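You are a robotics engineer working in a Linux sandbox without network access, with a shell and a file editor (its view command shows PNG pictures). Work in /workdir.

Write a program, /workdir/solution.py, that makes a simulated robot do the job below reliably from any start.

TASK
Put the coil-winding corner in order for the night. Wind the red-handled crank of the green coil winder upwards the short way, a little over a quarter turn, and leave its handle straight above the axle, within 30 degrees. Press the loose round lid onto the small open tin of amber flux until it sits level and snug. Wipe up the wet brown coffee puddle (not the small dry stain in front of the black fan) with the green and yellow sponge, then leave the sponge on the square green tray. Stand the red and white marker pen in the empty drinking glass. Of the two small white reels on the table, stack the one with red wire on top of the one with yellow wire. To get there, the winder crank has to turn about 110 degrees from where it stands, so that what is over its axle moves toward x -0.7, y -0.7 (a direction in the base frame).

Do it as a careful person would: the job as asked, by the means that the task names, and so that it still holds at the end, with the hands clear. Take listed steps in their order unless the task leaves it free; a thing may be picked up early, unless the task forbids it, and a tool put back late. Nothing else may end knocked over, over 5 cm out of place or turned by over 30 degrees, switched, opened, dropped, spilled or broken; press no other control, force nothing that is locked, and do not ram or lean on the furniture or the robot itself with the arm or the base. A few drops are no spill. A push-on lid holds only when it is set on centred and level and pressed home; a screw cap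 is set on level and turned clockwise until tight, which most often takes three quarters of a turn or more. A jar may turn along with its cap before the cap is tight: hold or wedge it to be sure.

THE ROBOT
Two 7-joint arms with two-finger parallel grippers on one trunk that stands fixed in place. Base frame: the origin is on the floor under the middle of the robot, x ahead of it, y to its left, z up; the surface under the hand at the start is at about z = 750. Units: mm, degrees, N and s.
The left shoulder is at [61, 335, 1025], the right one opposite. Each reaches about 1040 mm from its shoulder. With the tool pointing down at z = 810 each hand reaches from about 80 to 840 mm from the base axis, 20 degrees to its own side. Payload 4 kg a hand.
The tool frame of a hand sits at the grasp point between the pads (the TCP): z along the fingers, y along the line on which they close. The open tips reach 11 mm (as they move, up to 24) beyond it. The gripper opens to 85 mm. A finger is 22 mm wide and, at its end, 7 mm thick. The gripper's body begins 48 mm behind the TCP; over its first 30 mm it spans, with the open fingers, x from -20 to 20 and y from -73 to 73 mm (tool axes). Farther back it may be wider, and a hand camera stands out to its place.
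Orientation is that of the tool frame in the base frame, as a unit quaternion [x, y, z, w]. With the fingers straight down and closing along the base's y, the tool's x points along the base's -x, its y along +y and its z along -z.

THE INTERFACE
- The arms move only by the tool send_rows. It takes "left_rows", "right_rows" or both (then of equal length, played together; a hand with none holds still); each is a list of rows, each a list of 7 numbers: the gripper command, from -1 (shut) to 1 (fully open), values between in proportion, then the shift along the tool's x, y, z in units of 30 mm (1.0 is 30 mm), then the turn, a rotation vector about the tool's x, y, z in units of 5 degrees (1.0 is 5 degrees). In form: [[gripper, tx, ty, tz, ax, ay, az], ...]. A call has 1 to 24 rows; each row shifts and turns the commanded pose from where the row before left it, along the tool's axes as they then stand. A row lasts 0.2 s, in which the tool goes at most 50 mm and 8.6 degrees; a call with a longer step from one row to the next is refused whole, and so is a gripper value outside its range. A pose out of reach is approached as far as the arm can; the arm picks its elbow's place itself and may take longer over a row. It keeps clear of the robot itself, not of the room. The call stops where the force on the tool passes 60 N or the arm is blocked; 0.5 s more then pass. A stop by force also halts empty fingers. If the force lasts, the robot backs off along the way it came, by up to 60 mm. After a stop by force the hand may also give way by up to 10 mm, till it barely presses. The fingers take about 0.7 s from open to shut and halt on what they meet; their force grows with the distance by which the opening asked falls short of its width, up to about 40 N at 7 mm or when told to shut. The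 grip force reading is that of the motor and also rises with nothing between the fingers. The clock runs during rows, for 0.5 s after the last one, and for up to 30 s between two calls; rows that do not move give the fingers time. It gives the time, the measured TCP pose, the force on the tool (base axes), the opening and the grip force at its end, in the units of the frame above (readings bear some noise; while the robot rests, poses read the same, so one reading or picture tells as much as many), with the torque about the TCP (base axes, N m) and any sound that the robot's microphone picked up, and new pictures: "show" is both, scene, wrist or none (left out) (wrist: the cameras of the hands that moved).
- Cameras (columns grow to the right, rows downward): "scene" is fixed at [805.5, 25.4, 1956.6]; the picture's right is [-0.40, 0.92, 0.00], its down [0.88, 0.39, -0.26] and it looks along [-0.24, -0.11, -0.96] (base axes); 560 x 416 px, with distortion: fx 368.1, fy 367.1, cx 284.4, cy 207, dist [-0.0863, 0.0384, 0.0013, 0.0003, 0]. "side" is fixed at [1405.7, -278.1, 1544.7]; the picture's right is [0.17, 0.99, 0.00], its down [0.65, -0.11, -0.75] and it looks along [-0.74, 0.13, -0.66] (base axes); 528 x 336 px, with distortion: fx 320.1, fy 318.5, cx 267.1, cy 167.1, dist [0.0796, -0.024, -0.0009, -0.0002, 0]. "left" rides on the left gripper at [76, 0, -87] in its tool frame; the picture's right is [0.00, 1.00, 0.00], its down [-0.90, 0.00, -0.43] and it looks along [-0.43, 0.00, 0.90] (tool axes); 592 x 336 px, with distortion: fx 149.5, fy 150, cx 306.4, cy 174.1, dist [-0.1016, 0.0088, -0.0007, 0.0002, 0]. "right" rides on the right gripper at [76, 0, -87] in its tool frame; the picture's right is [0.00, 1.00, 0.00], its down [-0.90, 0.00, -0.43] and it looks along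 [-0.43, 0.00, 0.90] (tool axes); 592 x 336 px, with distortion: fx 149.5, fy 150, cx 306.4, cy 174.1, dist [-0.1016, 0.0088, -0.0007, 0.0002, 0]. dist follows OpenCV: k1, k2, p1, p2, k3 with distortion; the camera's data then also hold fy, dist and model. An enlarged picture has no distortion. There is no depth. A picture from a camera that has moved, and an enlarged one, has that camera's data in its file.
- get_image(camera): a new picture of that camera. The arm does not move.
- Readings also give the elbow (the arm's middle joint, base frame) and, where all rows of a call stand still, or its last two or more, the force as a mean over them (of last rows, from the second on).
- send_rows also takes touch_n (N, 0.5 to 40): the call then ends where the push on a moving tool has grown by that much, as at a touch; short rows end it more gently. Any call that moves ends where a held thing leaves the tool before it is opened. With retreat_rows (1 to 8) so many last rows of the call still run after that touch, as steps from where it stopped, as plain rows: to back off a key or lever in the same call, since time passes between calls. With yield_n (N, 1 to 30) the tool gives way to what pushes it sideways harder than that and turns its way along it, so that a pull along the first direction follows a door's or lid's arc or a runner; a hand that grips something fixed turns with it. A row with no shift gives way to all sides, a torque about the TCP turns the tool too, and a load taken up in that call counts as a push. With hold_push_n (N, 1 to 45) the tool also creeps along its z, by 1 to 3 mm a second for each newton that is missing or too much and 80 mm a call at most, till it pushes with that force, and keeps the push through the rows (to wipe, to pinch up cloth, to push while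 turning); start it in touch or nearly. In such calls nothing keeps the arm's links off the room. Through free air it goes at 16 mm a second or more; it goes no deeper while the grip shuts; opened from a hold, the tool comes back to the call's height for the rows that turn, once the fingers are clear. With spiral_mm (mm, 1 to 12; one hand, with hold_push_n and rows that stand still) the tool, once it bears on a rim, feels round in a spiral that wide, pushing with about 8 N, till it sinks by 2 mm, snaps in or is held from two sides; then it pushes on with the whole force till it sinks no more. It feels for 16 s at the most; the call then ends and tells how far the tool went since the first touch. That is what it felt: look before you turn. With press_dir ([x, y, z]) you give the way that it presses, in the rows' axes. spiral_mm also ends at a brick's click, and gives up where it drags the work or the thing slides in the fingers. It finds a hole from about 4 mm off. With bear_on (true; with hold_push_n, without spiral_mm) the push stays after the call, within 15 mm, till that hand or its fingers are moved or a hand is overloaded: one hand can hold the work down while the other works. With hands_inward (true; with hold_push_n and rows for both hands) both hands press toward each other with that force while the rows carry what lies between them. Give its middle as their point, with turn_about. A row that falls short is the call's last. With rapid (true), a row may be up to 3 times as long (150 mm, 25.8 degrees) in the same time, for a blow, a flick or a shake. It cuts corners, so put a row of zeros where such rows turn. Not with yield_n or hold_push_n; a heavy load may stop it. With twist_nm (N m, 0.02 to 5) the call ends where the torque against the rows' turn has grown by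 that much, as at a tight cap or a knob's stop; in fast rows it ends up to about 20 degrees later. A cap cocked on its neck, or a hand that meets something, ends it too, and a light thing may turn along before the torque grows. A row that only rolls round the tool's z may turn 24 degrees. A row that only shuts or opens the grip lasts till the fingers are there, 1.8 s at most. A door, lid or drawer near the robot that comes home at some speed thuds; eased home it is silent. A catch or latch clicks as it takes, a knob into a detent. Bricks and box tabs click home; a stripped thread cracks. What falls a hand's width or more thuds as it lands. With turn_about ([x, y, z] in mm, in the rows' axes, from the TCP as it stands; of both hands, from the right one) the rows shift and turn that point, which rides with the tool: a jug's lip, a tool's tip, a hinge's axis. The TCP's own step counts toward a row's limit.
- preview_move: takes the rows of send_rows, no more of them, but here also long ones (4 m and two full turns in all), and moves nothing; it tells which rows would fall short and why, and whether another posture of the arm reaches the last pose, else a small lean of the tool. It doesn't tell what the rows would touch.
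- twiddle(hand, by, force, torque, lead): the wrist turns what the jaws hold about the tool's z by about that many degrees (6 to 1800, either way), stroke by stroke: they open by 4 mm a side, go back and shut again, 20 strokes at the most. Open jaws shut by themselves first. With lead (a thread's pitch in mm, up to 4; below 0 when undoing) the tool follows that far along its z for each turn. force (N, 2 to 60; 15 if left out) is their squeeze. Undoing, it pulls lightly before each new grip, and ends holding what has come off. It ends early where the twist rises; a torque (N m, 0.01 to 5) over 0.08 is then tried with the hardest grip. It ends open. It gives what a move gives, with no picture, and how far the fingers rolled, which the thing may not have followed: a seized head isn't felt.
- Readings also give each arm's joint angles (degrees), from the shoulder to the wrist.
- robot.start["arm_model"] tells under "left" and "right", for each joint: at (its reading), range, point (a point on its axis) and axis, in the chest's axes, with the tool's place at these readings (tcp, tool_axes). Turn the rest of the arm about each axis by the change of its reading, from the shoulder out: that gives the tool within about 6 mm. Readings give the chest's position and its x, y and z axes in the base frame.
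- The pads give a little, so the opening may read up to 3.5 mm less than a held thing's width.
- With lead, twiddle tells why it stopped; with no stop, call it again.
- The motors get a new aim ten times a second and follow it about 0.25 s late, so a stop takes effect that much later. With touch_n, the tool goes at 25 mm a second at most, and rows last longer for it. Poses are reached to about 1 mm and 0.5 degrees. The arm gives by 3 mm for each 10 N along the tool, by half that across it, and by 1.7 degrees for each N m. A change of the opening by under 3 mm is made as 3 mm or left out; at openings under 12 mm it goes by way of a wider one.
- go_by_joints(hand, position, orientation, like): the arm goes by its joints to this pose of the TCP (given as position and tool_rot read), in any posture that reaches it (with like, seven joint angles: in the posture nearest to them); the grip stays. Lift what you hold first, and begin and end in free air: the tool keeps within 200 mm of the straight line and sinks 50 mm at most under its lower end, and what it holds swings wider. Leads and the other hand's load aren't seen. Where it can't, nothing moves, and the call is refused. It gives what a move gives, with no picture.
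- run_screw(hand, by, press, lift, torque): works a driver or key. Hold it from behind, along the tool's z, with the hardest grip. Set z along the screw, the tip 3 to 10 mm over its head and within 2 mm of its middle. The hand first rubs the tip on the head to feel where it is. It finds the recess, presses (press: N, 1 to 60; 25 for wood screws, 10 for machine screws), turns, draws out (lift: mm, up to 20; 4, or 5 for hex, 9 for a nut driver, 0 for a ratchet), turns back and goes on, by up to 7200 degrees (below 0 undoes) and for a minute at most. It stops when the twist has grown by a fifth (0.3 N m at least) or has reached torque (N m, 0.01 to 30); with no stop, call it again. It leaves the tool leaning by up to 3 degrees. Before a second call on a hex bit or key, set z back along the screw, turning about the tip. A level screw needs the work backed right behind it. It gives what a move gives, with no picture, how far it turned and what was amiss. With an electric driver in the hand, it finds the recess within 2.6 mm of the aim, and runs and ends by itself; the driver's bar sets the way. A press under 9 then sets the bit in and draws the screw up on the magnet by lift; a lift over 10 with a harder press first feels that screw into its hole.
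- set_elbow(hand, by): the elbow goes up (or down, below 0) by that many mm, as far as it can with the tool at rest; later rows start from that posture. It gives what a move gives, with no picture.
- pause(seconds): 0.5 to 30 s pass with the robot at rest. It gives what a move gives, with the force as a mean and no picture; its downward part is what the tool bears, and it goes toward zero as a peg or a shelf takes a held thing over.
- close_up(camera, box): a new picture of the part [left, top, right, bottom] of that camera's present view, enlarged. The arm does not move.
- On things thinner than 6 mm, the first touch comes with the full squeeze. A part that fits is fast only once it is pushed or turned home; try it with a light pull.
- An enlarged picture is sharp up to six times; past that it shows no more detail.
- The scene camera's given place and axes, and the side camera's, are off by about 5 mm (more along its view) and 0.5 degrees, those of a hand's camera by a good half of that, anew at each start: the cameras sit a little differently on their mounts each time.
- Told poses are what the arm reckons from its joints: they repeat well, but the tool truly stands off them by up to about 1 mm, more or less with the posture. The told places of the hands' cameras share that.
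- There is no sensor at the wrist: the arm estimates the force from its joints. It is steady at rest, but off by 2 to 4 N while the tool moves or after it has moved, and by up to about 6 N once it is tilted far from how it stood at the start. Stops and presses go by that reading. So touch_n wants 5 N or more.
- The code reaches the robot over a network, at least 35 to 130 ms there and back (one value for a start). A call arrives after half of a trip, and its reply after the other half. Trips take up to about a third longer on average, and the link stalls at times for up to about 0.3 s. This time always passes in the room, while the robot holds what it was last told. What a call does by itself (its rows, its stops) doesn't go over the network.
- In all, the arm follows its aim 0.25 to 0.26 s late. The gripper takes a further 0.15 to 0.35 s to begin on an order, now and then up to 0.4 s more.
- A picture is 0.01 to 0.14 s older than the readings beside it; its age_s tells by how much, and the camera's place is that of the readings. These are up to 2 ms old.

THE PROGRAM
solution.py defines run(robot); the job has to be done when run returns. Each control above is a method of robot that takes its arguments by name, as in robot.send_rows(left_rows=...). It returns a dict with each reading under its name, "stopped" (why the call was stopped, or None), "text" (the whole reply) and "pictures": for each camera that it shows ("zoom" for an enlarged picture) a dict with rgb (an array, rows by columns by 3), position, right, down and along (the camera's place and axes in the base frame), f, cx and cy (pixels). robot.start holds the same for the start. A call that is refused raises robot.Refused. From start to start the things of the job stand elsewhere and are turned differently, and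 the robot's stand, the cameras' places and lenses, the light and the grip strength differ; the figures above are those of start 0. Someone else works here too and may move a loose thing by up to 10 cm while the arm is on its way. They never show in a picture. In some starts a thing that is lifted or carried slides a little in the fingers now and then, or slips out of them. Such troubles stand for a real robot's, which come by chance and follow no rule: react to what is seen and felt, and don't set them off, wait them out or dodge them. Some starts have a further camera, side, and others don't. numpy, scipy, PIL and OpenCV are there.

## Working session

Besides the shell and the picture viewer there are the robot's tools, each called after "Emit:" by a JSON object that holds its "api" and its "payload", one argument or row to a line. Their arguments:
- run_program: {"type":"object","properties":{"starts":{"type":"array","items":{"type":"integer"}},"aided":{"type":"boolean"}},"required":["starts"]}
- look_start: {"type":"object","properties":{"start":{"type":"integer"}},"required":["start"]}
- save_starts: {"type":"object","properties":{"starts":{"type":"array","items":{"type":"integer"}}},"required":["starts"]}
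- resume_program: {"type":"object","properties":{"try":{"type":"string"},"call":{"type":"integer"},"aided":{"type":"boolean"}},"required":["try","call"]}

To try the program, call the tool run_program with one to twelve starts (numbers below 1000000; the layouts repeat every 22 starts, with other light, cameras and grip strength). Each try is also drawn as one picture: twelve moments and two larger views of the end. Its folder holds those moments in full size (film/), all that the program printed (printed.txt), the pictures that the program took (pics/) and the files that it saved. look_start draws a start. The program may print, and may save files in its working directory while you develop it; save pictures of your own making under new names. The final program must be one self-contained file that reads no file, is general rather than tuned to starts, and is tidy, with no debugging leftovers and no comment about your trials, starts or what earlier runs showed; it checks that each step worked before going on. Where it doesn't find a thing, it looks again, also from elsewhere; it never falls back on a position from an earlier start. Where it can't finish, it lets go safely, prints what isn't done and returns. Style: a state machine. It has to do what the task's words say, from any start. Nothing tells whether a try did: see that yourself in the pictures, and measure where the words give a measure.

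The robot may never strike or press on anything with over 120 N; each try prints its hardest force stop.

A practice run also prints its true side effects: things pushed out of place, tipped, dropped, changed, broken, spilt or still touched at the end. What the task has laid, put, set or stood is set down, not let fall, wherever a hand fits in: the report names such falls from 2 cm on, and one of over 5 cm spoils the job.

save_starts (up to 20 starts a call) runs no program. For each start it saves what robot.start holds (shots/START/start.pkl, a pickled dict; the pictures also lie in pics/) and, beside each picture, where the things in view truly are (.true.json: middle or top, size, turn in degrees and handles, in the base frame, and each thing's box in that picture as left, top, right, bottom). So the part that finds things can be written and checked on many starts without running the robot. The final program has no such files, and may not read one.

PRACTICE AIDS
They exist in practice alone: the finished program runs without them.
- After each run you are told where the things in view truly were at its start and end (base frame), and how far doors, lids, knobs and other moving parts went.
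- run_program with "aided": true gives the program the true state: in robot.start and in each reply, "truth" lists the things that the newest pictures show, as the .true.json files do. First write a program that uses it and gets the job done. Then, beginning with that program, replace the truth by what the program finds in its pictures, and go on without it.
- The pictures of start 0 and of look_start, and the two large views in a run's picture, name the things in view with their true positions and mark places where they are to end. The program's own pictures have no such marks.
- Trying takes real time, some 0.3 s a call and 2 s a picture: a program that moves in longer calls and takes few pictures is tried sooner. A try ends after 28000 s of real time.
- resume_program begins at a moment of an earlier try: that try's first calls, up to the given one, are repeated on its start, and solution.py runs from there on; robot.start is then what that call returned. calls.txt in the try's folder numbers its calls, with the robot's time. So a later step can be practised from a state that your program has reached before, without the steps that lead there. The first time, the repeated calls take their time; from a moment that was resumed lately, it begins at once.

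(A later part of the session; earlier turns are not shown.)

View /workdir/view/a.png

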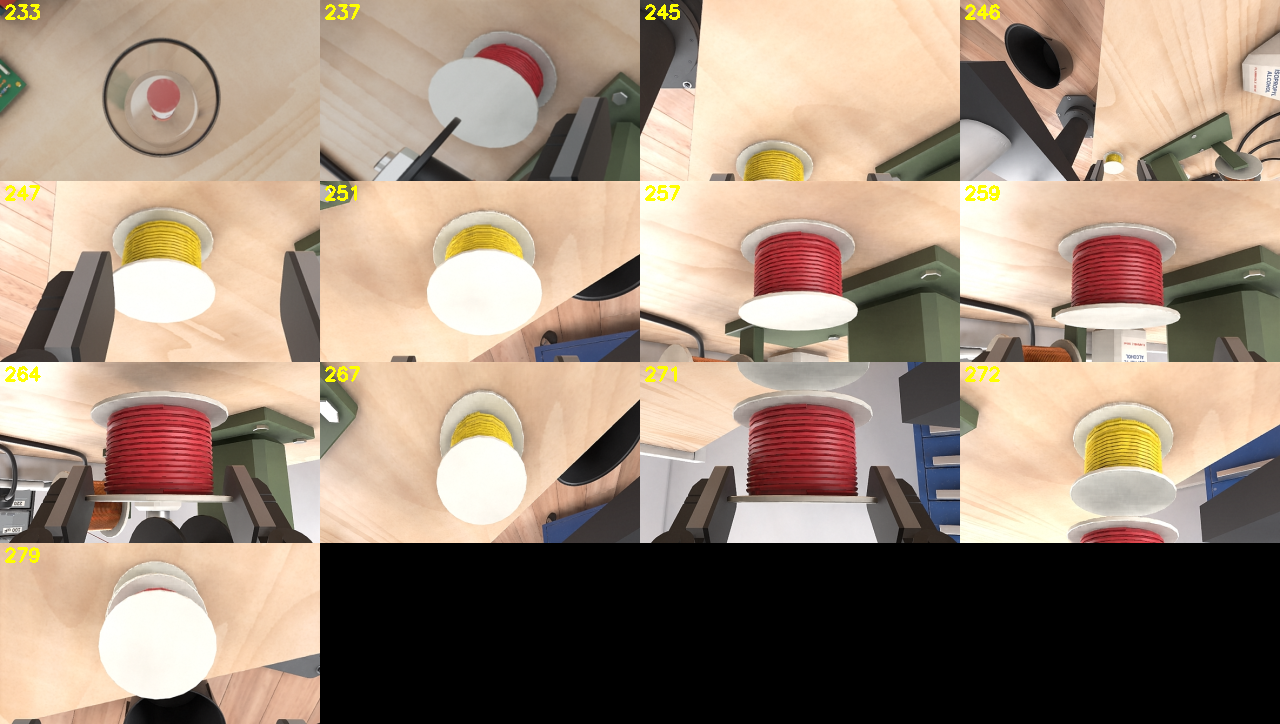

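View /workdir/view/b.png

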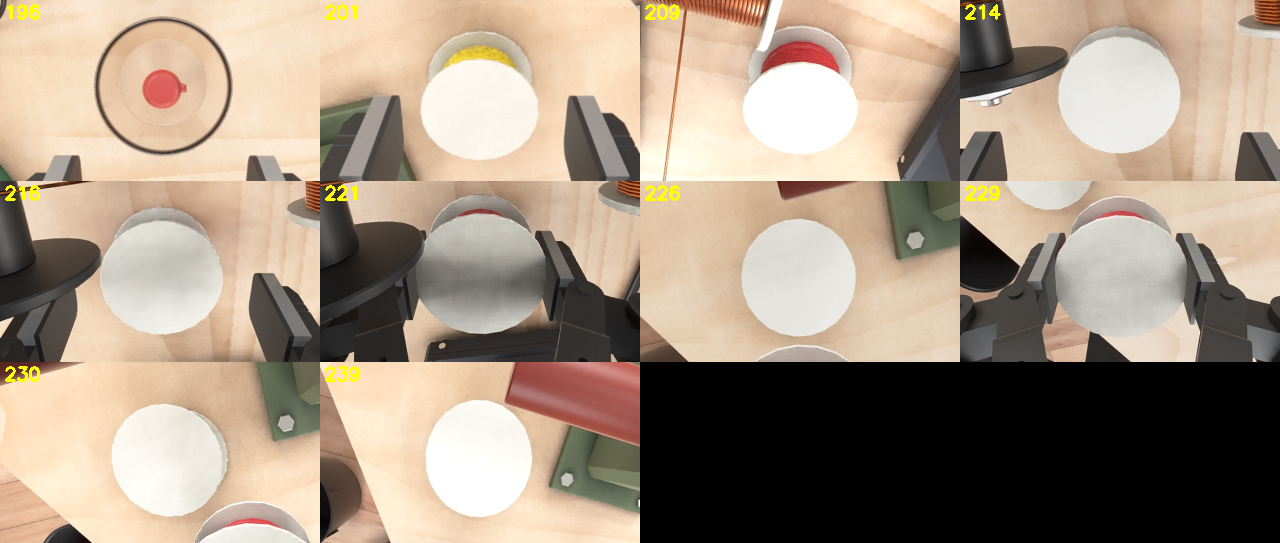

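```bash
cd /workdir; cat dev/hooks.py; grep -n -i "wire\|bobbin\|spool" solution.py | cut -c1-170
```

```text
# ---- logging hooks (development only; the truth is only compared against, never used)
import sys, pickle, time
sys.path.insert(0, '/workdir/dev')
import truth as _T
_C = __import__('types').SimpleNamespace(**globals())
_S = __import__('types').SimpleNamespace(k=0, truth=[], pic=None, job=None, t0=time.time())
_NM = {'lid': 'flux tin lid', 'pen': 'marker pen', 'red reel': 'wire reel', 'yellow reel': 'wire reel', 'sponge': 'sponge', 'tin': 'flux tin', 'tray': 'pin tray', 'glass': 'rinsing glass'}
def log(*a): print(*a, file=open('log.txt', 'a'))
def _r(v, d=1): return np.round(np.asarray(v, float), d).tolist()
def _err(name, pose, R=np.eye(3)):
    if pose is None: return ''
    if name == 'winder':
        ts = [t for t in _S.truth if t['name'] == 'winder crank']
        return ts and f"e{_r((pose.p - ts[0]['pivot'])[:2])} crank {_S.job.bench.crank:.0f}/{180 - ts[0]['now']:.0f}" or ''
    c = middle_of(name, pose); ts = [t for t in _S.truth if t['name'] == _NM[name]]
    if not ts: return ''
    t = min(ts, key=lambda t: np.linalg.norm(t['centre'] - c))
    return f"e{_r((c - t['centre']) @ R)}" + (f" tilt{t['tilt']}" if t.get('tilt') else '')
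def _m(m): return f'w{m.worth:.2f} o{m.outline:.2f} c{m.colour:.2f} s{m.share:.2f}'
def _dump(tag, view, **k):
    if view is None: return
    _S.k += 1; j = _S.job
    pickle.dump(dict(tones=view.tones.astype(np.float16), camera=tuple(view.camera), focal=view.focal, centre=view.centre, truth=_S.truth,
        poses={n: tuple(p) for n, p in j.bench.poses.items()}, crank=j.bench.crank, side=j.hand.side,
        hands={h.side: dict(pose=tuple(h.pose), width=h.width, load=h.load and (h.load.name, tuple(h.load.pose)), mount=tuple(j.eyes.cameras[h].mount)) for h in j.hands}, **k),
        open(f'y{_S.k:03d}_{tag}.pkl', 'wb'))
    return _S.k
def _wrap(cls, name):
    def deco(f):
        old = getattr(cls, name); setattr(cls, name, lambda self, *a, **k: f(old, self, *a, **k))
    return deco
@_wrap(Job, 'run')
def _(old, self):
    _S.job = self; old(self); log(f'END t={self.link.readings["t"]:.0f} real={time.time() - _S.t0:.0f} cpu={time.process_time():.0f}', [c.words for c in CHORES if not self.is_done(c)])
_print = print
def print(*a, **k):
    _print(*a, **k)
    if 'file' not in k: log('  >>', *a)
@_wrap(Link, 'call')
def _(old, self, control, **k):
    r = old(self, control, **k)
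    if control == 'close_up': _S.truth = (_S.truth if _S.pic == 'open' else []) + (r.get('truth') or []); _S.pic = _S.pic and 'open'
    if control == 'preview_move' and 'fall short' in r['text']: log('   ! preview', r['text'][:300].replace('\n', ' '))
    heard = [l for l in r['text'].split('\n') if 'heard' in l]
    if heard or (r.get('stopped') and 'as much as was asked' not in r['stopped']): log('   !', r.get('t'), heard, (r.get('stopped') or '')[:90])
    return r
@_wrap(Camera, 'view')
def _(old, self, *a):
    _S.pic = 'new'; v = _S.view = old(self, *a); _S.pic = None; return v
@_wrap(Camera, 'calibrate')
def _(old, self):
    p = self.mount.p; old(self); log('calib', self.name, _r(self.mount.p - p))
@_wrap(Camera, 'align')
def _(old, self, seen, true):
    p = self.mount; old(self, seen, true); log('align', len(seen), _r(self.mount.p - p.p), round(angle_between(p.R, self.mount.R), 2))
@_wrap(Eyes, 'close_look')
def _(old, self, name, camera, *a):
    pose = self.bench.poses[name]; m = old(self, name, camera, *a)
    kind = 'pre' if getattr(_S, 'searching', 0) and not self.aligned else 'check' if getattr(_S, 'searching', 0) else "look" if self.aligned else "far"
    if kind == 'pre': return m
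    k = _dump(name.replace(' ', ''), _S.view, name=name, start=tuple(pose), cam=camera.name, match=m.pose and tuple(m.pose))
    log(f'  {k} {kind} {name} {camera.name[0]} {_m(m)}', _err(name, m.pose), 'REJECTED ' + str(_r(pose.p, 0)) if kind == 'check' and not is_sure(name, m) else '' if is_good(name, m) or m.share <= IN_SIGHT else 'BAD'); return m
@_wrap(Eyes, 'with_crank')
def _(old, self, *a):
    m = old(self, *a); log('  crank', _m(m), _err('winder', m.pose)); return m
@_wrap(Eyes, 'look_for')
def _(old, self, name, camera, view, *a):
    _S.searching = 1; r = old(self, name, camera, view, *a); _S.searching = 0
    if self.aligned and (not r or name in self.bench.last_seen or camera.hand): log('  search', name, camera.name, r and _r(self.bench.poses[name].p, 0), _dump('search', view, name=name, cam=camera.name))
    return r
@_wrap(Eyes, 'is_still_there')
def _(old, self, name, view):
    r = old(self, name, view)
    if not r: log('  not still there:', name, _m(_S.fit))
    return r
@_wrap(Eyes, 'survey')
def _(old, self):
    first = not self.aligned; old(self); r = self.doubtful; b = self.bench
    log(f'[{self.hands[0].link.readings["t"]:.0f}] survey missing', self.missing(), 'doubts', r, 'wet', len(b.wet), 'redness', _r(list(self.redness.values()), 2))
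    if first: pickle.dump(dict(heights=b.clutter.heights.astype(np.uint8), poses={n: tuple(p) for n, p in b.poses.items()}, wet=b.wet), open('first.pkl', 'wb'))
    return r
_fit = fit
def fit(*a, **k):
    _S.fit = _fit(*a, **k); _S.fits = getattr(_S, 'fits', [])[-9:] + [_S.fit]; return _S.fit
@_wrap(Eyes, 'look_in_hand')
def _(old, self, hand):
    was = hand.load; _S.fits = []; old(self, hand); n = was.name; d = chained(hand.load.pose, inverted(was.pose))
    k = _dump(n.replace(' ', '') + '_held', _S.view, name=n, start=tuple(was.pose), cam=hand.side)
    log(f'  {k} held {n} {_m(_S.fits[0])}', f'multi {max(m.worth for m in _S.fits[1:]):.2f}' if _S.fits[1:] else '', 'by', _r(middle_of(n, hand.load.pose) - middle_of(n, was.pose)),
        f'{Rotation.from_matrix(d.R).as_rotvec(degrees=True)[1]:.0f}deg', _err(n, chained(hand.pose, hand.load.pose), hand.pose.R))
@_wrap(Eyes, 'note_wet_places')
def _(old, self, camera, *a):
    old(self, camera, *a); log('  wet', camera.name, len(self.bench.wet), _dump('wet', _S.view, cam=camera.name, wet=self.bench.wet) if not a else '')
@_wrap(Eyes, 'tell_reels_apart')
def _(old, self):
    log('  redness', _r(list(self.redness.values()), 2)); return old(self)
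@_wrap(Hand, 'change_posture')
def _(old, self, *a):
    t = self.link.readings['t']; old(self, *a); log(f'  swing {self.side} {self.link.readings["t"] - t:.0f}s', self.load and 'LOADED' or '')
@_wrap(Hand, 'rise')
def _(old, self, *a):
    log(f'  swing-rise {self.side}', self.load and 'LOADED' or ''); old(self, *a)
@_wrap(Job, 'choose')
def _(old, self):
    r = old(self); log(f'[{self.link.readings["t"]:.0f}] {r.name}'); return r
@_wrap(Job, 'lower')
def _(old, self, visit, *a, **k):
    old(self, visit, *a, **k); log('  lowered', visit.load.name, round(self.hand.pose.p[2] - visit.goal.p[2], 1), self.link.heard)
@_wrap(Job, 'press_lid')
def _(old, self):
    log('  PRESS'); return old(self)
@_wrap(Job, 'approach')
def _(old, self, name, *a):
    v = old(self, name, *a); R = v.goal.R
    log(f'  grip {name} {v.hand.side} p{-np.degrees(np.arcsin(R[2, 0])):.0f} r{np.degrees(np.arcsin(R[2, 1])):.0f} cost{v.cost:.1f} gap{self.bench.room(name).hand_gap(v.goal, KINDS[name].opening):.0f}'); return v
1412:WIRE = (22.7 * level(np.arange(0.0, 360.0, 8.0)) + np.arange(5.0, 32.0, 2.0)[:, None, None] * UP).reshape(-1, 3)
1510:    """The share of a reel's wire that shows red, less the share that shows yellow."""
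1511:    points = placed(pose, WIRE)
1924:        """Gives each reel the name that its wire has shown. Returns whether that is clear."""
2168:                raise Setback("the colours of the reels' wires do not show")
```

```bash
cd /workdir; wc -l src/*; sed -n '/^class Job/,/^    def approach/p' solution.py
```

```text
    15 src/00_head.py
   119 src/10_geometry.py
    92 src/20_arm.py
   291 src/25_hand.py
   265 src/30_things.py
   331 src/40_plans.py
   283 src/45_pictures.py
   133 src/48_looks.py
   112 src/50_cameras.py
   296 src/55_eyes.py
   448 src/60_job.py
  2385 total
class Job:
    """The state machine. Each state is a method that returns the next state or raises a Setback."""

    def __init__(self, robot):
        self.link = Link(robot)
        self.hands = [Hand(self.link, side) for side in ("left", "right")]
        self.bench = Bench([hand.linkage.shoulder for hand in self.hands])
        self.eyes = Eyes(self.link, self.hands, self.bench)
        self.hand = self.hands[0]
        self.way_back = []
        self.tries = dict.fromkeys(CHORES, 0)
        self.searches_left, self.searched = SEARCHES, []
        self.lid_felt_seated = self.reviewed = False

    def run(self):
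        state, setbacks = State.BEGIN, 0
        while state is not State.END:
            try:
                state = getattr(self, state.name.lower())()
            except (Setback, *RECKONING_ERRORS) as setback:
                print(f"{state.name}: {setback}")
                setbacks += 1
                if isinstance(setback, Slipped):
                    self.bench.note_slip(setback)
                state = AFTER_SETBACK.get(state, State.RECOVER)
                if setbacks >= SETBACKS and state not in (State.GIVE_UP, State.END):
                    state = State.FINISH
        for chore in CHORES:
            if not self.is_done(chore):
                print(f"Not done: {chore.words}")

    def is_done(self, chore):
        if chore is CRANK:
            return is_wound_up(self.bench.crank)
        if chore is COFFEE:
            return self.eyes.spill_zone is not None and len(self.bench.wet) <= FEW_DROPS
        if chore is LID:
            return self.lid_felt_seated or "snap" in self.link.heard
        return self.bench.is_home(chore.thing)

    # -- states

    def begin(self):
        self.eyes.get_bearings()
        return State.SURVEY

    def survey(self):
        self.searched = []
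        for hand in self.hands:
            self.park(hand)
        self.eyes.survey()
        return State.CONFIRM

    def confirm(self):
        while self.eyes.doubtful:
            self.inspect(self.eyes.doubtful.pop())
        return State.SEARCH

    def search(self):
        """Looks for what is missing from one more place: where it was last seen, by the other things, or elsewhere."""
        bench, eyes = self.bench, self.eyes
        places = [bench.last_seen[name] for name in eyes.missing() if name in bench.last_seen]
        places += [pose.p for pose in bench.poses.values()] + LOOKOUTS
        places = [place for place in places if all(apart(place, other) > 150 for other in self.searched)]
        if eyes.has_found_all() or self.hand.load:
            return State.CHOOSE
        if not (places and self.searches_left):
            eyes.ruled_out.clear()
            return State.CHOOSE
        self.searched.append(places[0])
        self.searches_left -= 1
        if self.hover(at_height(places[0], 1020.0), self.hands):
            eyes.look_about(self.hand, places[0])
        return State.CONFIRM

    def choose(self):
        if self.is_done(LID):
            self.eyes.let_be("lid", "tin")
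        for chore in CHORES:
            if not self.is_done(chore) and self.tries[chore] < TRIES:
                self.tries[chore] += 1
                self.reviewed = False
                return State.RECOVER if self.hand.load and self.hand.load.name != chore.thing else chore.state
        return State.FINISH if self.reviewed else State.REVIEW

    def turn_crank(self):
        bench = self.bench
        self.inspect("winder")
        if self.is_done(CRANK):
            return State.CHOOSE
        plan = plan_crank(self.hands, bench)
        if plan is None:
            raise Setback("no hand can get at the crank")
        hand, grip, posture = plan
        self.use(hand).set_opening(CRANK_OPENING)
        arc = crank_arc(bench, grip, 6.0)
        hand.travel([drawn_back(arc[0], 90)] + arc, posture, bench.room())
        self.way_back = [drawn_back(arc[0], 90)]
        hand.move(drawn_back(arc[0], 36))
        if hand.feel(arc[0]):
            raise Setback("the fingers met something beside the crank's handle")
        hand.set_opening(12.0)
        if not 13 < hand.width < 23:
            raise Setback("the crank's handle is not between the fingers")
        hand.play(arc[1:], touch_n=25.0)
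        self.way_back = [drawn_back(hand.pose, 70)]
        bench.crank = crank_angle(bench.poses["winder"], chained(hand.pose, inverted(grip)).p)
        hand.set_opening(CRANK_OPENING)
        self.back_out()
        self.inspect("winder")
        return State.CHOOSE

    def take_lid(self):
        self.take("lid")
        self.link.heard = ""
        return State.SET_LID

    def set_lid(self):
        self.set_home(leeway=6.0, beyond=12.0, force=21.0)
        return State.CHOOSE if self.is_done(LID) else State.PRESS_LID

    def press_lid(self):
        """Presses on the middle of the lid with the shut fingers, which also tells how high it sits."""
        hand = self.hand
        top = at_height(self.bench.poses["lid"].p, SEATED_LID_TOP + fingertip(0.0))
        hand.set_opening(0.0)
        if not self.hover(top + 35 * UP, [hand]):
            raise Setback("the fingers cannot get over the lid")
        seated = Pose(top, hand.pose.R)
        self.way_back = [shifted(seated, 60 * UP)]
        hand.move(shifted(seated, 14 * UP), within=1.0)
        hand.feel(shifted(seated, -14 * UP), force=30.0, step=0.8)
        self.lid_felt_seated = abs(hand.pose.p[2] - top[2]) < 1.5
        self.back_out()
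        hand.set_opening(KINDS["lid"].opening)
        self.check("lid")
        return State.CHOOSE

    def take_sponge(self):
        if self.eyes.spill_zone is None:
            raise Setback("the coffee has not been found")
        self.take("sponge", wiping_stops(self.bench))
        return State.WIPE

    def wipe(self):
        hand, bench = self.hand, self.bench
        self.see_wet_places()
        wet = bench.wet
        for _ in range(3):
            stroke = plan_stroke(hand, bench, wet) if len(wet) > FEW_DROPS else None
            if stroke is None:
                break
            self.rub(stroke)
            wet = stroke.missed
        if wet is not bench.wet:
            self.see_wet_places()
        return State.CHOOSE

    def fetch_sponge(self):
        self.take("sponge")
        return State.LEAVE_SPONGE

    def leave_sponge(self):
        self.set_home(leeway=7.0, beyond=6.0)
        return State.CHOOSE

    def take_pen(self):
        self.take("pen")
        return State.STAND_PEN

    def stand_pen(self):
        self.set_home(leeway=30.0, beyond=25.0)
        return State.CHOOSE

    def take_reel(self):
        if not self.hand.load:
            for name in reversed(REELS):
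                self.inspect(name, least_slant=35.0)
            if not self.eyes.tell_reels_apart():
                raise Setback("the colours of the reels' wires do not show")
        self.take("red reel")
        return State.STACK_REEL

    def stack_reel(self):
        self.set_home(leeway=7.0, beyond=8.0)
        return State.CHOOSE

    def recover(self):
        """Gets the hand free and empty."""
        hand = self.hand
        if not hand.load and hand.reading("finger_force") > 2:
            hand.set_opening(min(hand.width + 16, 85.0))
        self.back_out()
        if hand.load:
            self.put_back()
        elif self.bench.room().hand_gap(hand.pose, 85.0) > 3:
            # What has slipped may still cling to the fingers, and must not be carried off.
            hand.set_opening(85.0)
        return State.SURVEY

    def review(self):
        """Looks over all of the work again, as a later step may have upset an earlier one."""
        self.reviewed = True
        return State.SURVEY

    def finish(self):
        if self.hand.load:
            self.put_back()
        for hand in self.hands:
            self.park(hand)
        return State.END

    def give_up(self):
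        """Lowers what is still held until it bears on something, and leaves it there."""
        hand, here = self.hand, self.hand.pose
        if hand.load:
            hand.feel(Pose(at_height(here.p, TABLE), here.R), force=5.0)
            hand.load = None
            hand.set_opening(85.0)
            hand.move(drawn_back(hand.pose, 90))
        return State.END

    # -- going and looking

    def use(self, hand):
        """Makes this the working hand, with the other one out of its way."""
        if hand is not self.hand:
            self.park(self.hand)
            self.hand = hand
        return hand

    def park(self, hand):
        place = hand.linkage.parking
        if np.linalg.norm(hand.pose.p - place) > 10 and (vantage := plan_hover([hand], self.bench, place)):
            hand.travel([vantage.pose], vantage.posture, self.bench.room())

    def hover(self, place, hands):
        """Brings one of these hands to a place, pointing down. Returns whether one can get there."""
        vantage = plan_hover(hands, self.bench, place)
        if vantage:
            self.go_to(vantage)
        return bool(vantage)

    def go_to(self, vantage):
        self.use(vantage.hand).travel([vantage.pose], vantage.posture, self.bench.room())

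    def back_out(self):
        way, self.way_back = self.way_back, []
        if way:
            self.hand.move(*way, step=12.0, within=6.0)

    def inspect(self, name, attitudes=None, least_slant=0.0):
        """Takes a close look at a thing, and another if it was not where it was thought to be."""
        hands = [self.hand] if self.hand.load else self.hands
        for _ in range(3):
            self.go_to(plan_view(hands, self.bench, name, self.bench.landmarks(name), attitudes, least_slant))
            if self.eyes.relocate(name, self.hand) < 30:
                return

    def check(self, name):
        self.inspect(name)
        if not self.bench.is_home(name):
            raise Setback(f"the {name} does not sit well with the {HOMES[name]}")

    def see_wet_places(self):
        if len(self.bench.wet):
            self.go_to(plan_view([self.hand], self.bench, "coffee", self.bench.wet[::len(self.bench.wet) // 60 + 1]))
            self.eyes.note_wet_places(self.eyes.cameras[self.hand])

    # -- handling things

    def take(self, name, on_the_way=()):
        """Picks a thing up, with the hand and the grip that also suit the place where it belongs."""
        if self.hand.load:
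            return
        bench, kind = self.bench, KINDS[name]
        visit = self.approach(name, on_the_way)
        hand = visit.hand
        hand.move(visit.short_of_goal(False, 34.0)[-1], within=1.0)
        if hand.feel(visit.goal) and not hand.is_at(visit.goal, 4.0):
            hand.dead_ends.append(visit.posture)
            raise Setback(f"the fingers met something beside the {name}")
        hand.set_opening(kind.squeeze)
        if not kind.held_at(hand.width, hand.reading("finger_force")):
            raise Setback(f"the {name} is not between the fingers")
        bench.forget(name)
        bench.dropped.discard(name)
        hand.load = Load(name, shifted(visit.load.pose, kind.sag * UP))
        self.way_back = visit.way_out(True)
        self.back_out()
        self.eyes.look_in_hand(hand)

    def approach(self, name, on_the_way):
```

```bash
cd /workdir; cat src/30_things.py
```

```text
# ---------------------------------------------------------------- the things and the room between them

Solid = namedtuple("Solid", "centre R half round")
Grip = namedtuple("Grip", "pose cost")


def block(low, high):
    low, high = np.array(low, float), np.array(high, float)
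    return Solid((low + high) / 2, np.eye(3), (high - low) / 2, False)


def drum(centre, radius, length, axis=2):
    return Solid(np.array(centre, float), np.roll(np.eye(3), axis + 1, 0), np.array([radius, radius, length / 2]), True)


def rod(start, end, radius):
    """A drum from one point to another, and a little beyond both."""
    R = Rotation.align_vectors([end - start], [UP])[0].as_matrix()
    return Solid((start + end) / 2, R, np.array([radius, radius, (np.linalg.norm(end - start) + radius) / 2]), True)


def solid_at(pose, solid):
    return solid._replace(centre=pose.p + pose.R @ solid.centre, R=pose.R @ solid.R)


def solid_distance(solid, points):
    local = np.abs((points - solid.centre) @ solid.R)
    if solid.round:
        over = np.stack([np.hypot(local[..., 0], local[..., 1]), local[..., 2]], -1) - solid.half[1:]
    else:
        over = local - solid.half
    return np.linalg.norm(np.maximum(over, 0), axis=-1) + np.minimum(over.max(-1), 0)


def hidden_by(solids, eye, points, margin=0.0):
    """Which points these solids, grown by a margin, hide from an eye."""
    hidden = np.zeros(points.shape[:-1], bool)
    for solid in solids:
        start, way, half = (points - solid.centre) @ solid.R, (eye - points) @ solid.R + 1e-9, solid.half + margin
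        low, high = (-half - start) / way, (half - start) / way
        enter, leave = np.minimum(low, high).max(-1), np.maximum(low, high).min(-1)
        if solid.round:
            a, b, c = ((u * v)[..., :2].sum(-1) for u, v in ((way, way), (way, start), (start, start)))
            root = np.sqrt(np.maximum(b * b - a * (c - half[0] ** 2), 0))
            enter, leave = np.maximum(enter, (-b - root) / a), np.minimum(leave, (-b + root) / a)
        hidden |= np.maximum(enter, 0) < np.minimum(leave, 1)
    return hidden


def solid_points(solid):
    """Points on the edges of a solid, at most some 20 mm apart."""
    x, y, z = (np.linspace(-half, half, int(half / 10) + 2) for half in solid.half)
    if solid.round:
        ring = solid.half[0] * level(np.linspace(0, 360, int(solid.half[0] / 3) + 4, endpoint=False))
        local = (ring + z[:, None, None] * UP).reshape(-1, 3)
    else:
        local = np.stack(np.meshgrid(x, y, z), -1).reshape(-1, 3)
        local = local[(np.abs(local) > solid.half - 0.01).sum(1) >= 2]
    return solid.centre + local @ solid.R.T


def grip_at(point, R, width, past, cost):
    """The tool's pose when the fingers, shut to `width`, reach `past` mm beyond `point`."""
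    return Grip(Pose(np.array(point) + R[:, 2] * (past - fingertip(width)), R), cost)


def low_grip(point, R, width, lowest, cost):
    """A grip that reaches as far past `point` as keeps the fingers' lowest corner at the height `lowest`."""
    droop = 11 * abs(R[2, 0]) + (width / 2 + 9) * abs(R[2, 1])
    return grip_at(point, R, width, (point[2] - droop - lowest) / -R[2, 2], cost)


@dataclass
class Kind:
    """A thing's shape, in a frame at the middle of its foot, and how it is held."""
    solids: list
    width: float = 0.0
    opening: float = 0.0
    squeeze: float = 0.0
    release: float = 0.0
    alike: tuple = tuple(range(0, 360, 15))
    grips: tuple = ()
    sag: float = 0.0

    @cached_property
    def height(self):
        return self.points[:, 2].max()

    @cached_property
    def middle(self):
        return (self.points.min(0) + self.points.max(0)) / 2

    @cached_property
    def points(self):
        return np.vstack([solid_points(solid) for solid in self.solids])

    def held_at(self, width, force):
        return self.width - 9 < width < self.width + 6 and force > 2


AXLE_HEIGHT, CRANK_RADIUS, HANDLE_OUT, CRANK_AT_FIRST = 95.0, 53.0, 70.0, 110.0
GLASS_FLOOR, TRAY_FLOOR, PEN_LENGTH, PEN_RADIUS = 12.0, 2.0, 135.0, 9.0

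REEL = Kind([drum((0, 0, 18), 29, 36)], 58, 72, 44, 72, tuple(range(0, 360, 10)), tuple(
    grip_at((0, 0, 35), attitude(0, pitch), 58, past, (pitch / 35) ** 2 + (24 - past) / 14)
    for pitch in range(-70, 51, 10) for past in (24, 11) if past == 24 or abs(pitch) >= 30))
KINDS = {
    # The winder's frame lies under its axle: x along the base plate, y along the axle toward the crank.
    "winder": Kind([block((-45, -40, 0), (150, 40, 11)), block((-29, -26, 0), (39, 26, 127)),
                    drum((0, -49, AXLE_HEIGHT), 28, 4, 1), drum((0, -93, AXLE_HEIGHT), 28, 4, 1),
                    drum((0, -31, AXLE_HEIGHT), 10, 146, 1),
                    drum((120, -75, 62), 31, 58, 1), drum((120, -70, 62), 11, 88, 1),
                    block((110, -40, 0), (130, -30, 72)), drum((60, -70, 97), 5, 120, 0)], alike=(0,)),
    "lid": Kind([drum((0, 0, 4.5), 29, 9)], 58, 74, 44, 74, grips=tuple(
        low_grip((0, 0, 6), attitude(0, pitch), 58, 1.2, (pitch / 8) ** 2) for pitch in (0, 8, -8, 16, -16))),
    "tin": Kind([drum((0, 0, 11), 27, 22)]),
    "sponge": Kind([block((-45, -30, 0), (45, 30, 32))], 46, 80, 44, 72, (0, 180), tuple(
        low_grip((x, 0, 22), attitude(0, pitch), 46, 11, (pitch / 18) ** 2 + (x / 12) ** 2)
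        for pitch in (0, 12, -12, 24, -24) for x in (0, -16, 16)), sag=6.0),
    "tray": Kind([block((-50, -50, 0), (50, 50, 20))], alike=(0, 90, 180, 270)),
    # The pen is held near its -x end, so that its +x end goes into the glass.
    "pen": Kind([drum((0, 0, PEN_RADIUS), PEN_RADIUS, PEN_LENGTH, 0)], 17, 36, 0, 50, (0, 180), tuple(
        low_grip((-44, 0, PEN_RADIUS), attitude(yaw, pitch, roll), 17, 1.2, (pitch / 45) ** 2 + (roll / 7) ** 2)
        for yaw in (0, 180) for pitch in range(-45, 46, 15) for roll in (0, 7, -7, 14, -14, 20, -20))),
    "glass": Kind([drum((0, 0, 46), 40, 92)]),
    "red reel": REEL,
    "yellow reel": REEL,
}
REELS = ("red reel", "yellow reel")
UPRIGHT, ON_ITS_SIDE = Pose(np.zeros(3), np.eye(3)), Pose(np.array([0.0, 18.0, 29.0]), turn(0, 90.0))
UPSIDE_DOWN = Pose(np.array([0.0, 0.0, 36.0]), turn(0, 180.0))
HOMES = {"lid": "tin", "sponge": "tray", "pen": "glass", "red reel": "yellow reel"}
# A thing is well placed if its middle is this near its home's axis and between these heights, and it leans no more.
Limits = namedtuple("Limits", "off low high lean")
LIMITS = {"lid": Limits(9, 14, 33, 14), "sponge": Limits(20, 10, 28, 12), "pen": Limits(32, 55, 100, 45),
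          "red reel": Limits(9, 46, 62, 9)}


def middle_of(name, pose):
    return pose.p + pose.R @ KINDS[name].middle


def is_round_from_above(name, pose):
    return len(KINDS[name].alike) > 4 and abs(pose.R[2, 2]) > 0.9


def lies_flat(name, pose):
    return abs(placed(pose, KINDS[name].points)[:, 2].min() - TABLE) < 0.8 and np.abs(pose.R[2]).max() > 0.99999


def handle_place(crank):
    """The middle of the crank's handle in the winder's frame; `crank` is its angle from straight up toward +x."""
    angle = np.radians(crank)
    return np.array([CRANK_RADIUS * np.sin(angle), HANDLE_OUT, AXLE_HEIGHT + CRANK_RADIUS * np.cos(angle)])


def crank_angle(winder, handle):
    x, _, z = (handle - winder.p) @ winder.R
    return np.degrees(np.arctan2(x, z - AXLE_HEIGHT))


def is_wound_up(crank):
    return abs(crank) < 15


def crank_solids(crank):
    about_axle = Pose(AXLE_HEIGHT * UP, turn(1, crank))
    return [solid_at(about_axle, block((-8, 33, -8), (8, 41, CRANK_RADIUS + 8))),
            drum(handle_place(crank), 9, 58, 1)]


class Room:
    """What the hands have to keep clear of: some solids, the clutter on the bench, and the table."""

    def __init__(self, solids, clutter):
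        self.solids, self.clutter = solids, clutter

    def distance(self, points):
        nearest = self.clutter.distance(points)
        low, high = points.reshape(-1, 3).min(0), points.reshape(-1, 3).max(0)
        for solid in self.solids:
            if np.linalg.norm(solid.centre - np.clip(solid.centre, low, high)) < np.linalg.norm(solid.half) + 80:
                nearest = np.minimum(nearest, solid_distance(solid, points))
        return nearest

    def hand_gap(self, poses, opening):
        """For each tool pose, the smallest gap around the hand. Only the pads may come close to the table."""
        balls = hand_balls(opening)
        points = placed(poses, balls[:, :3])
        gaps = self.distance(points)
        heights = points[..., 2] - TABLE
        heights[..., :PAD_BALLS][heights[..., :PAD_BALLS] > balls[:PAD_BALLS, 3] - 1] = np.inf
        gaps = np.minimum(gaps, heights)
        return (gaps - balls[:, 3]).min(-1)

    def load_gap(self, poses, load):
        return self.distance(placed(chained(poses, load.pose), KINDS[load.name].points)).min(-1)

    def travel_gap(self, poses, opening, load):
        """The smallest gap around hand and load, the table included."""
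        gaps = np.minimum(self.hand_gap(poses, opening), poses.p[..., 2] - 18 - TABLE)
        if load:
            lowest = placed(chained(poses, load.pose), KINDS[load.name].points)[..., 2].min(-1)
            gaps = np.minimum(gaps, np.minimum(self.load_gap(poses, load), lowest + 5 - TABLE))
        return gaps


class Whereabouts(dict):
    def __missing__(self, name):
        raise Setback(f"the {name} has not been found")


class Bench:
    """What is known about where the things are. A thing that is held or lost has no pose."""

    def __init__(self, shoulders):
        self.poses = Whereabouts()
        self.last_seen, self.dropped = {}, set()
        self.crank = CRANK_AT_FIRST
        self.wet = np.zeros((0, 3))
        self.clutter = Clutter()
        self.arm_bases = [drum(at_height(shoulder, 900), 60, 360) for shoulder in shoulders]

    def forget(self, name):
        self.last_seen[name] = middle_of(name, self.poses.pop(name))

    def note_slip(self, slip):
        self.last_seen[slip.name] = slip.place
        self.dropped.add(slip.name)

    def is_over_home(self, name):
        return (name in self.poses and HOMES.get(name) in self.poses
                and apart(middle_of(name, self.poses[name]), self.poses[HOMES[name]].p) < 42)

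    def is_home(self, name):
        if not self.is_over_home(name):
            return False
        pose, limits = self.poses[name], LIMITS[name]
        middle = middle_of(name, pose)
        lean = np.degrees(np.arccos(min(abs(pose.R[2, 0 if name == "pen" else 2]), 1.0)))
        return (apart(middle, self.poses[HOMES[name]].p) < limits.off and limits.low < middle[2] - TABLE < limits.high
                and lean < limits.lean)

    def is_other_reel(self, name, pose):
        """Whether a reel in this pose would stand where the other one is known to be."""
        others = [self.poses[other] for other in REELS if other != name and other in self.poses]
        distances = [np.linalg.norm(middle_of(name, pose) - middle_of(name, other)) for other in others]
        return name in REELS and min(distances, default=np.inf) < 24

    def solids(self, name):
        own = KINDS[name].solids + (crank_solids(self.crank) if name == "winder" else [])
        return [solid_at(self.poses[name], solid) for solid in own]

    def landmarks(self, name):
        """The points of a thing that a camera should see."""
        if name == "winder":
            return solid_points(self.solids(name)[-1])
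        points = placed(self.poses[name], KINDS[name].points)
        return points[points[:, 2] > points[:, 2].max() - 8]

    def room(self, *without):
        solids = [solid for name in self.poses if name not in without for solid in self.solids(name)]
        return Room(solids + self.arm_bases, self.clutter)
```

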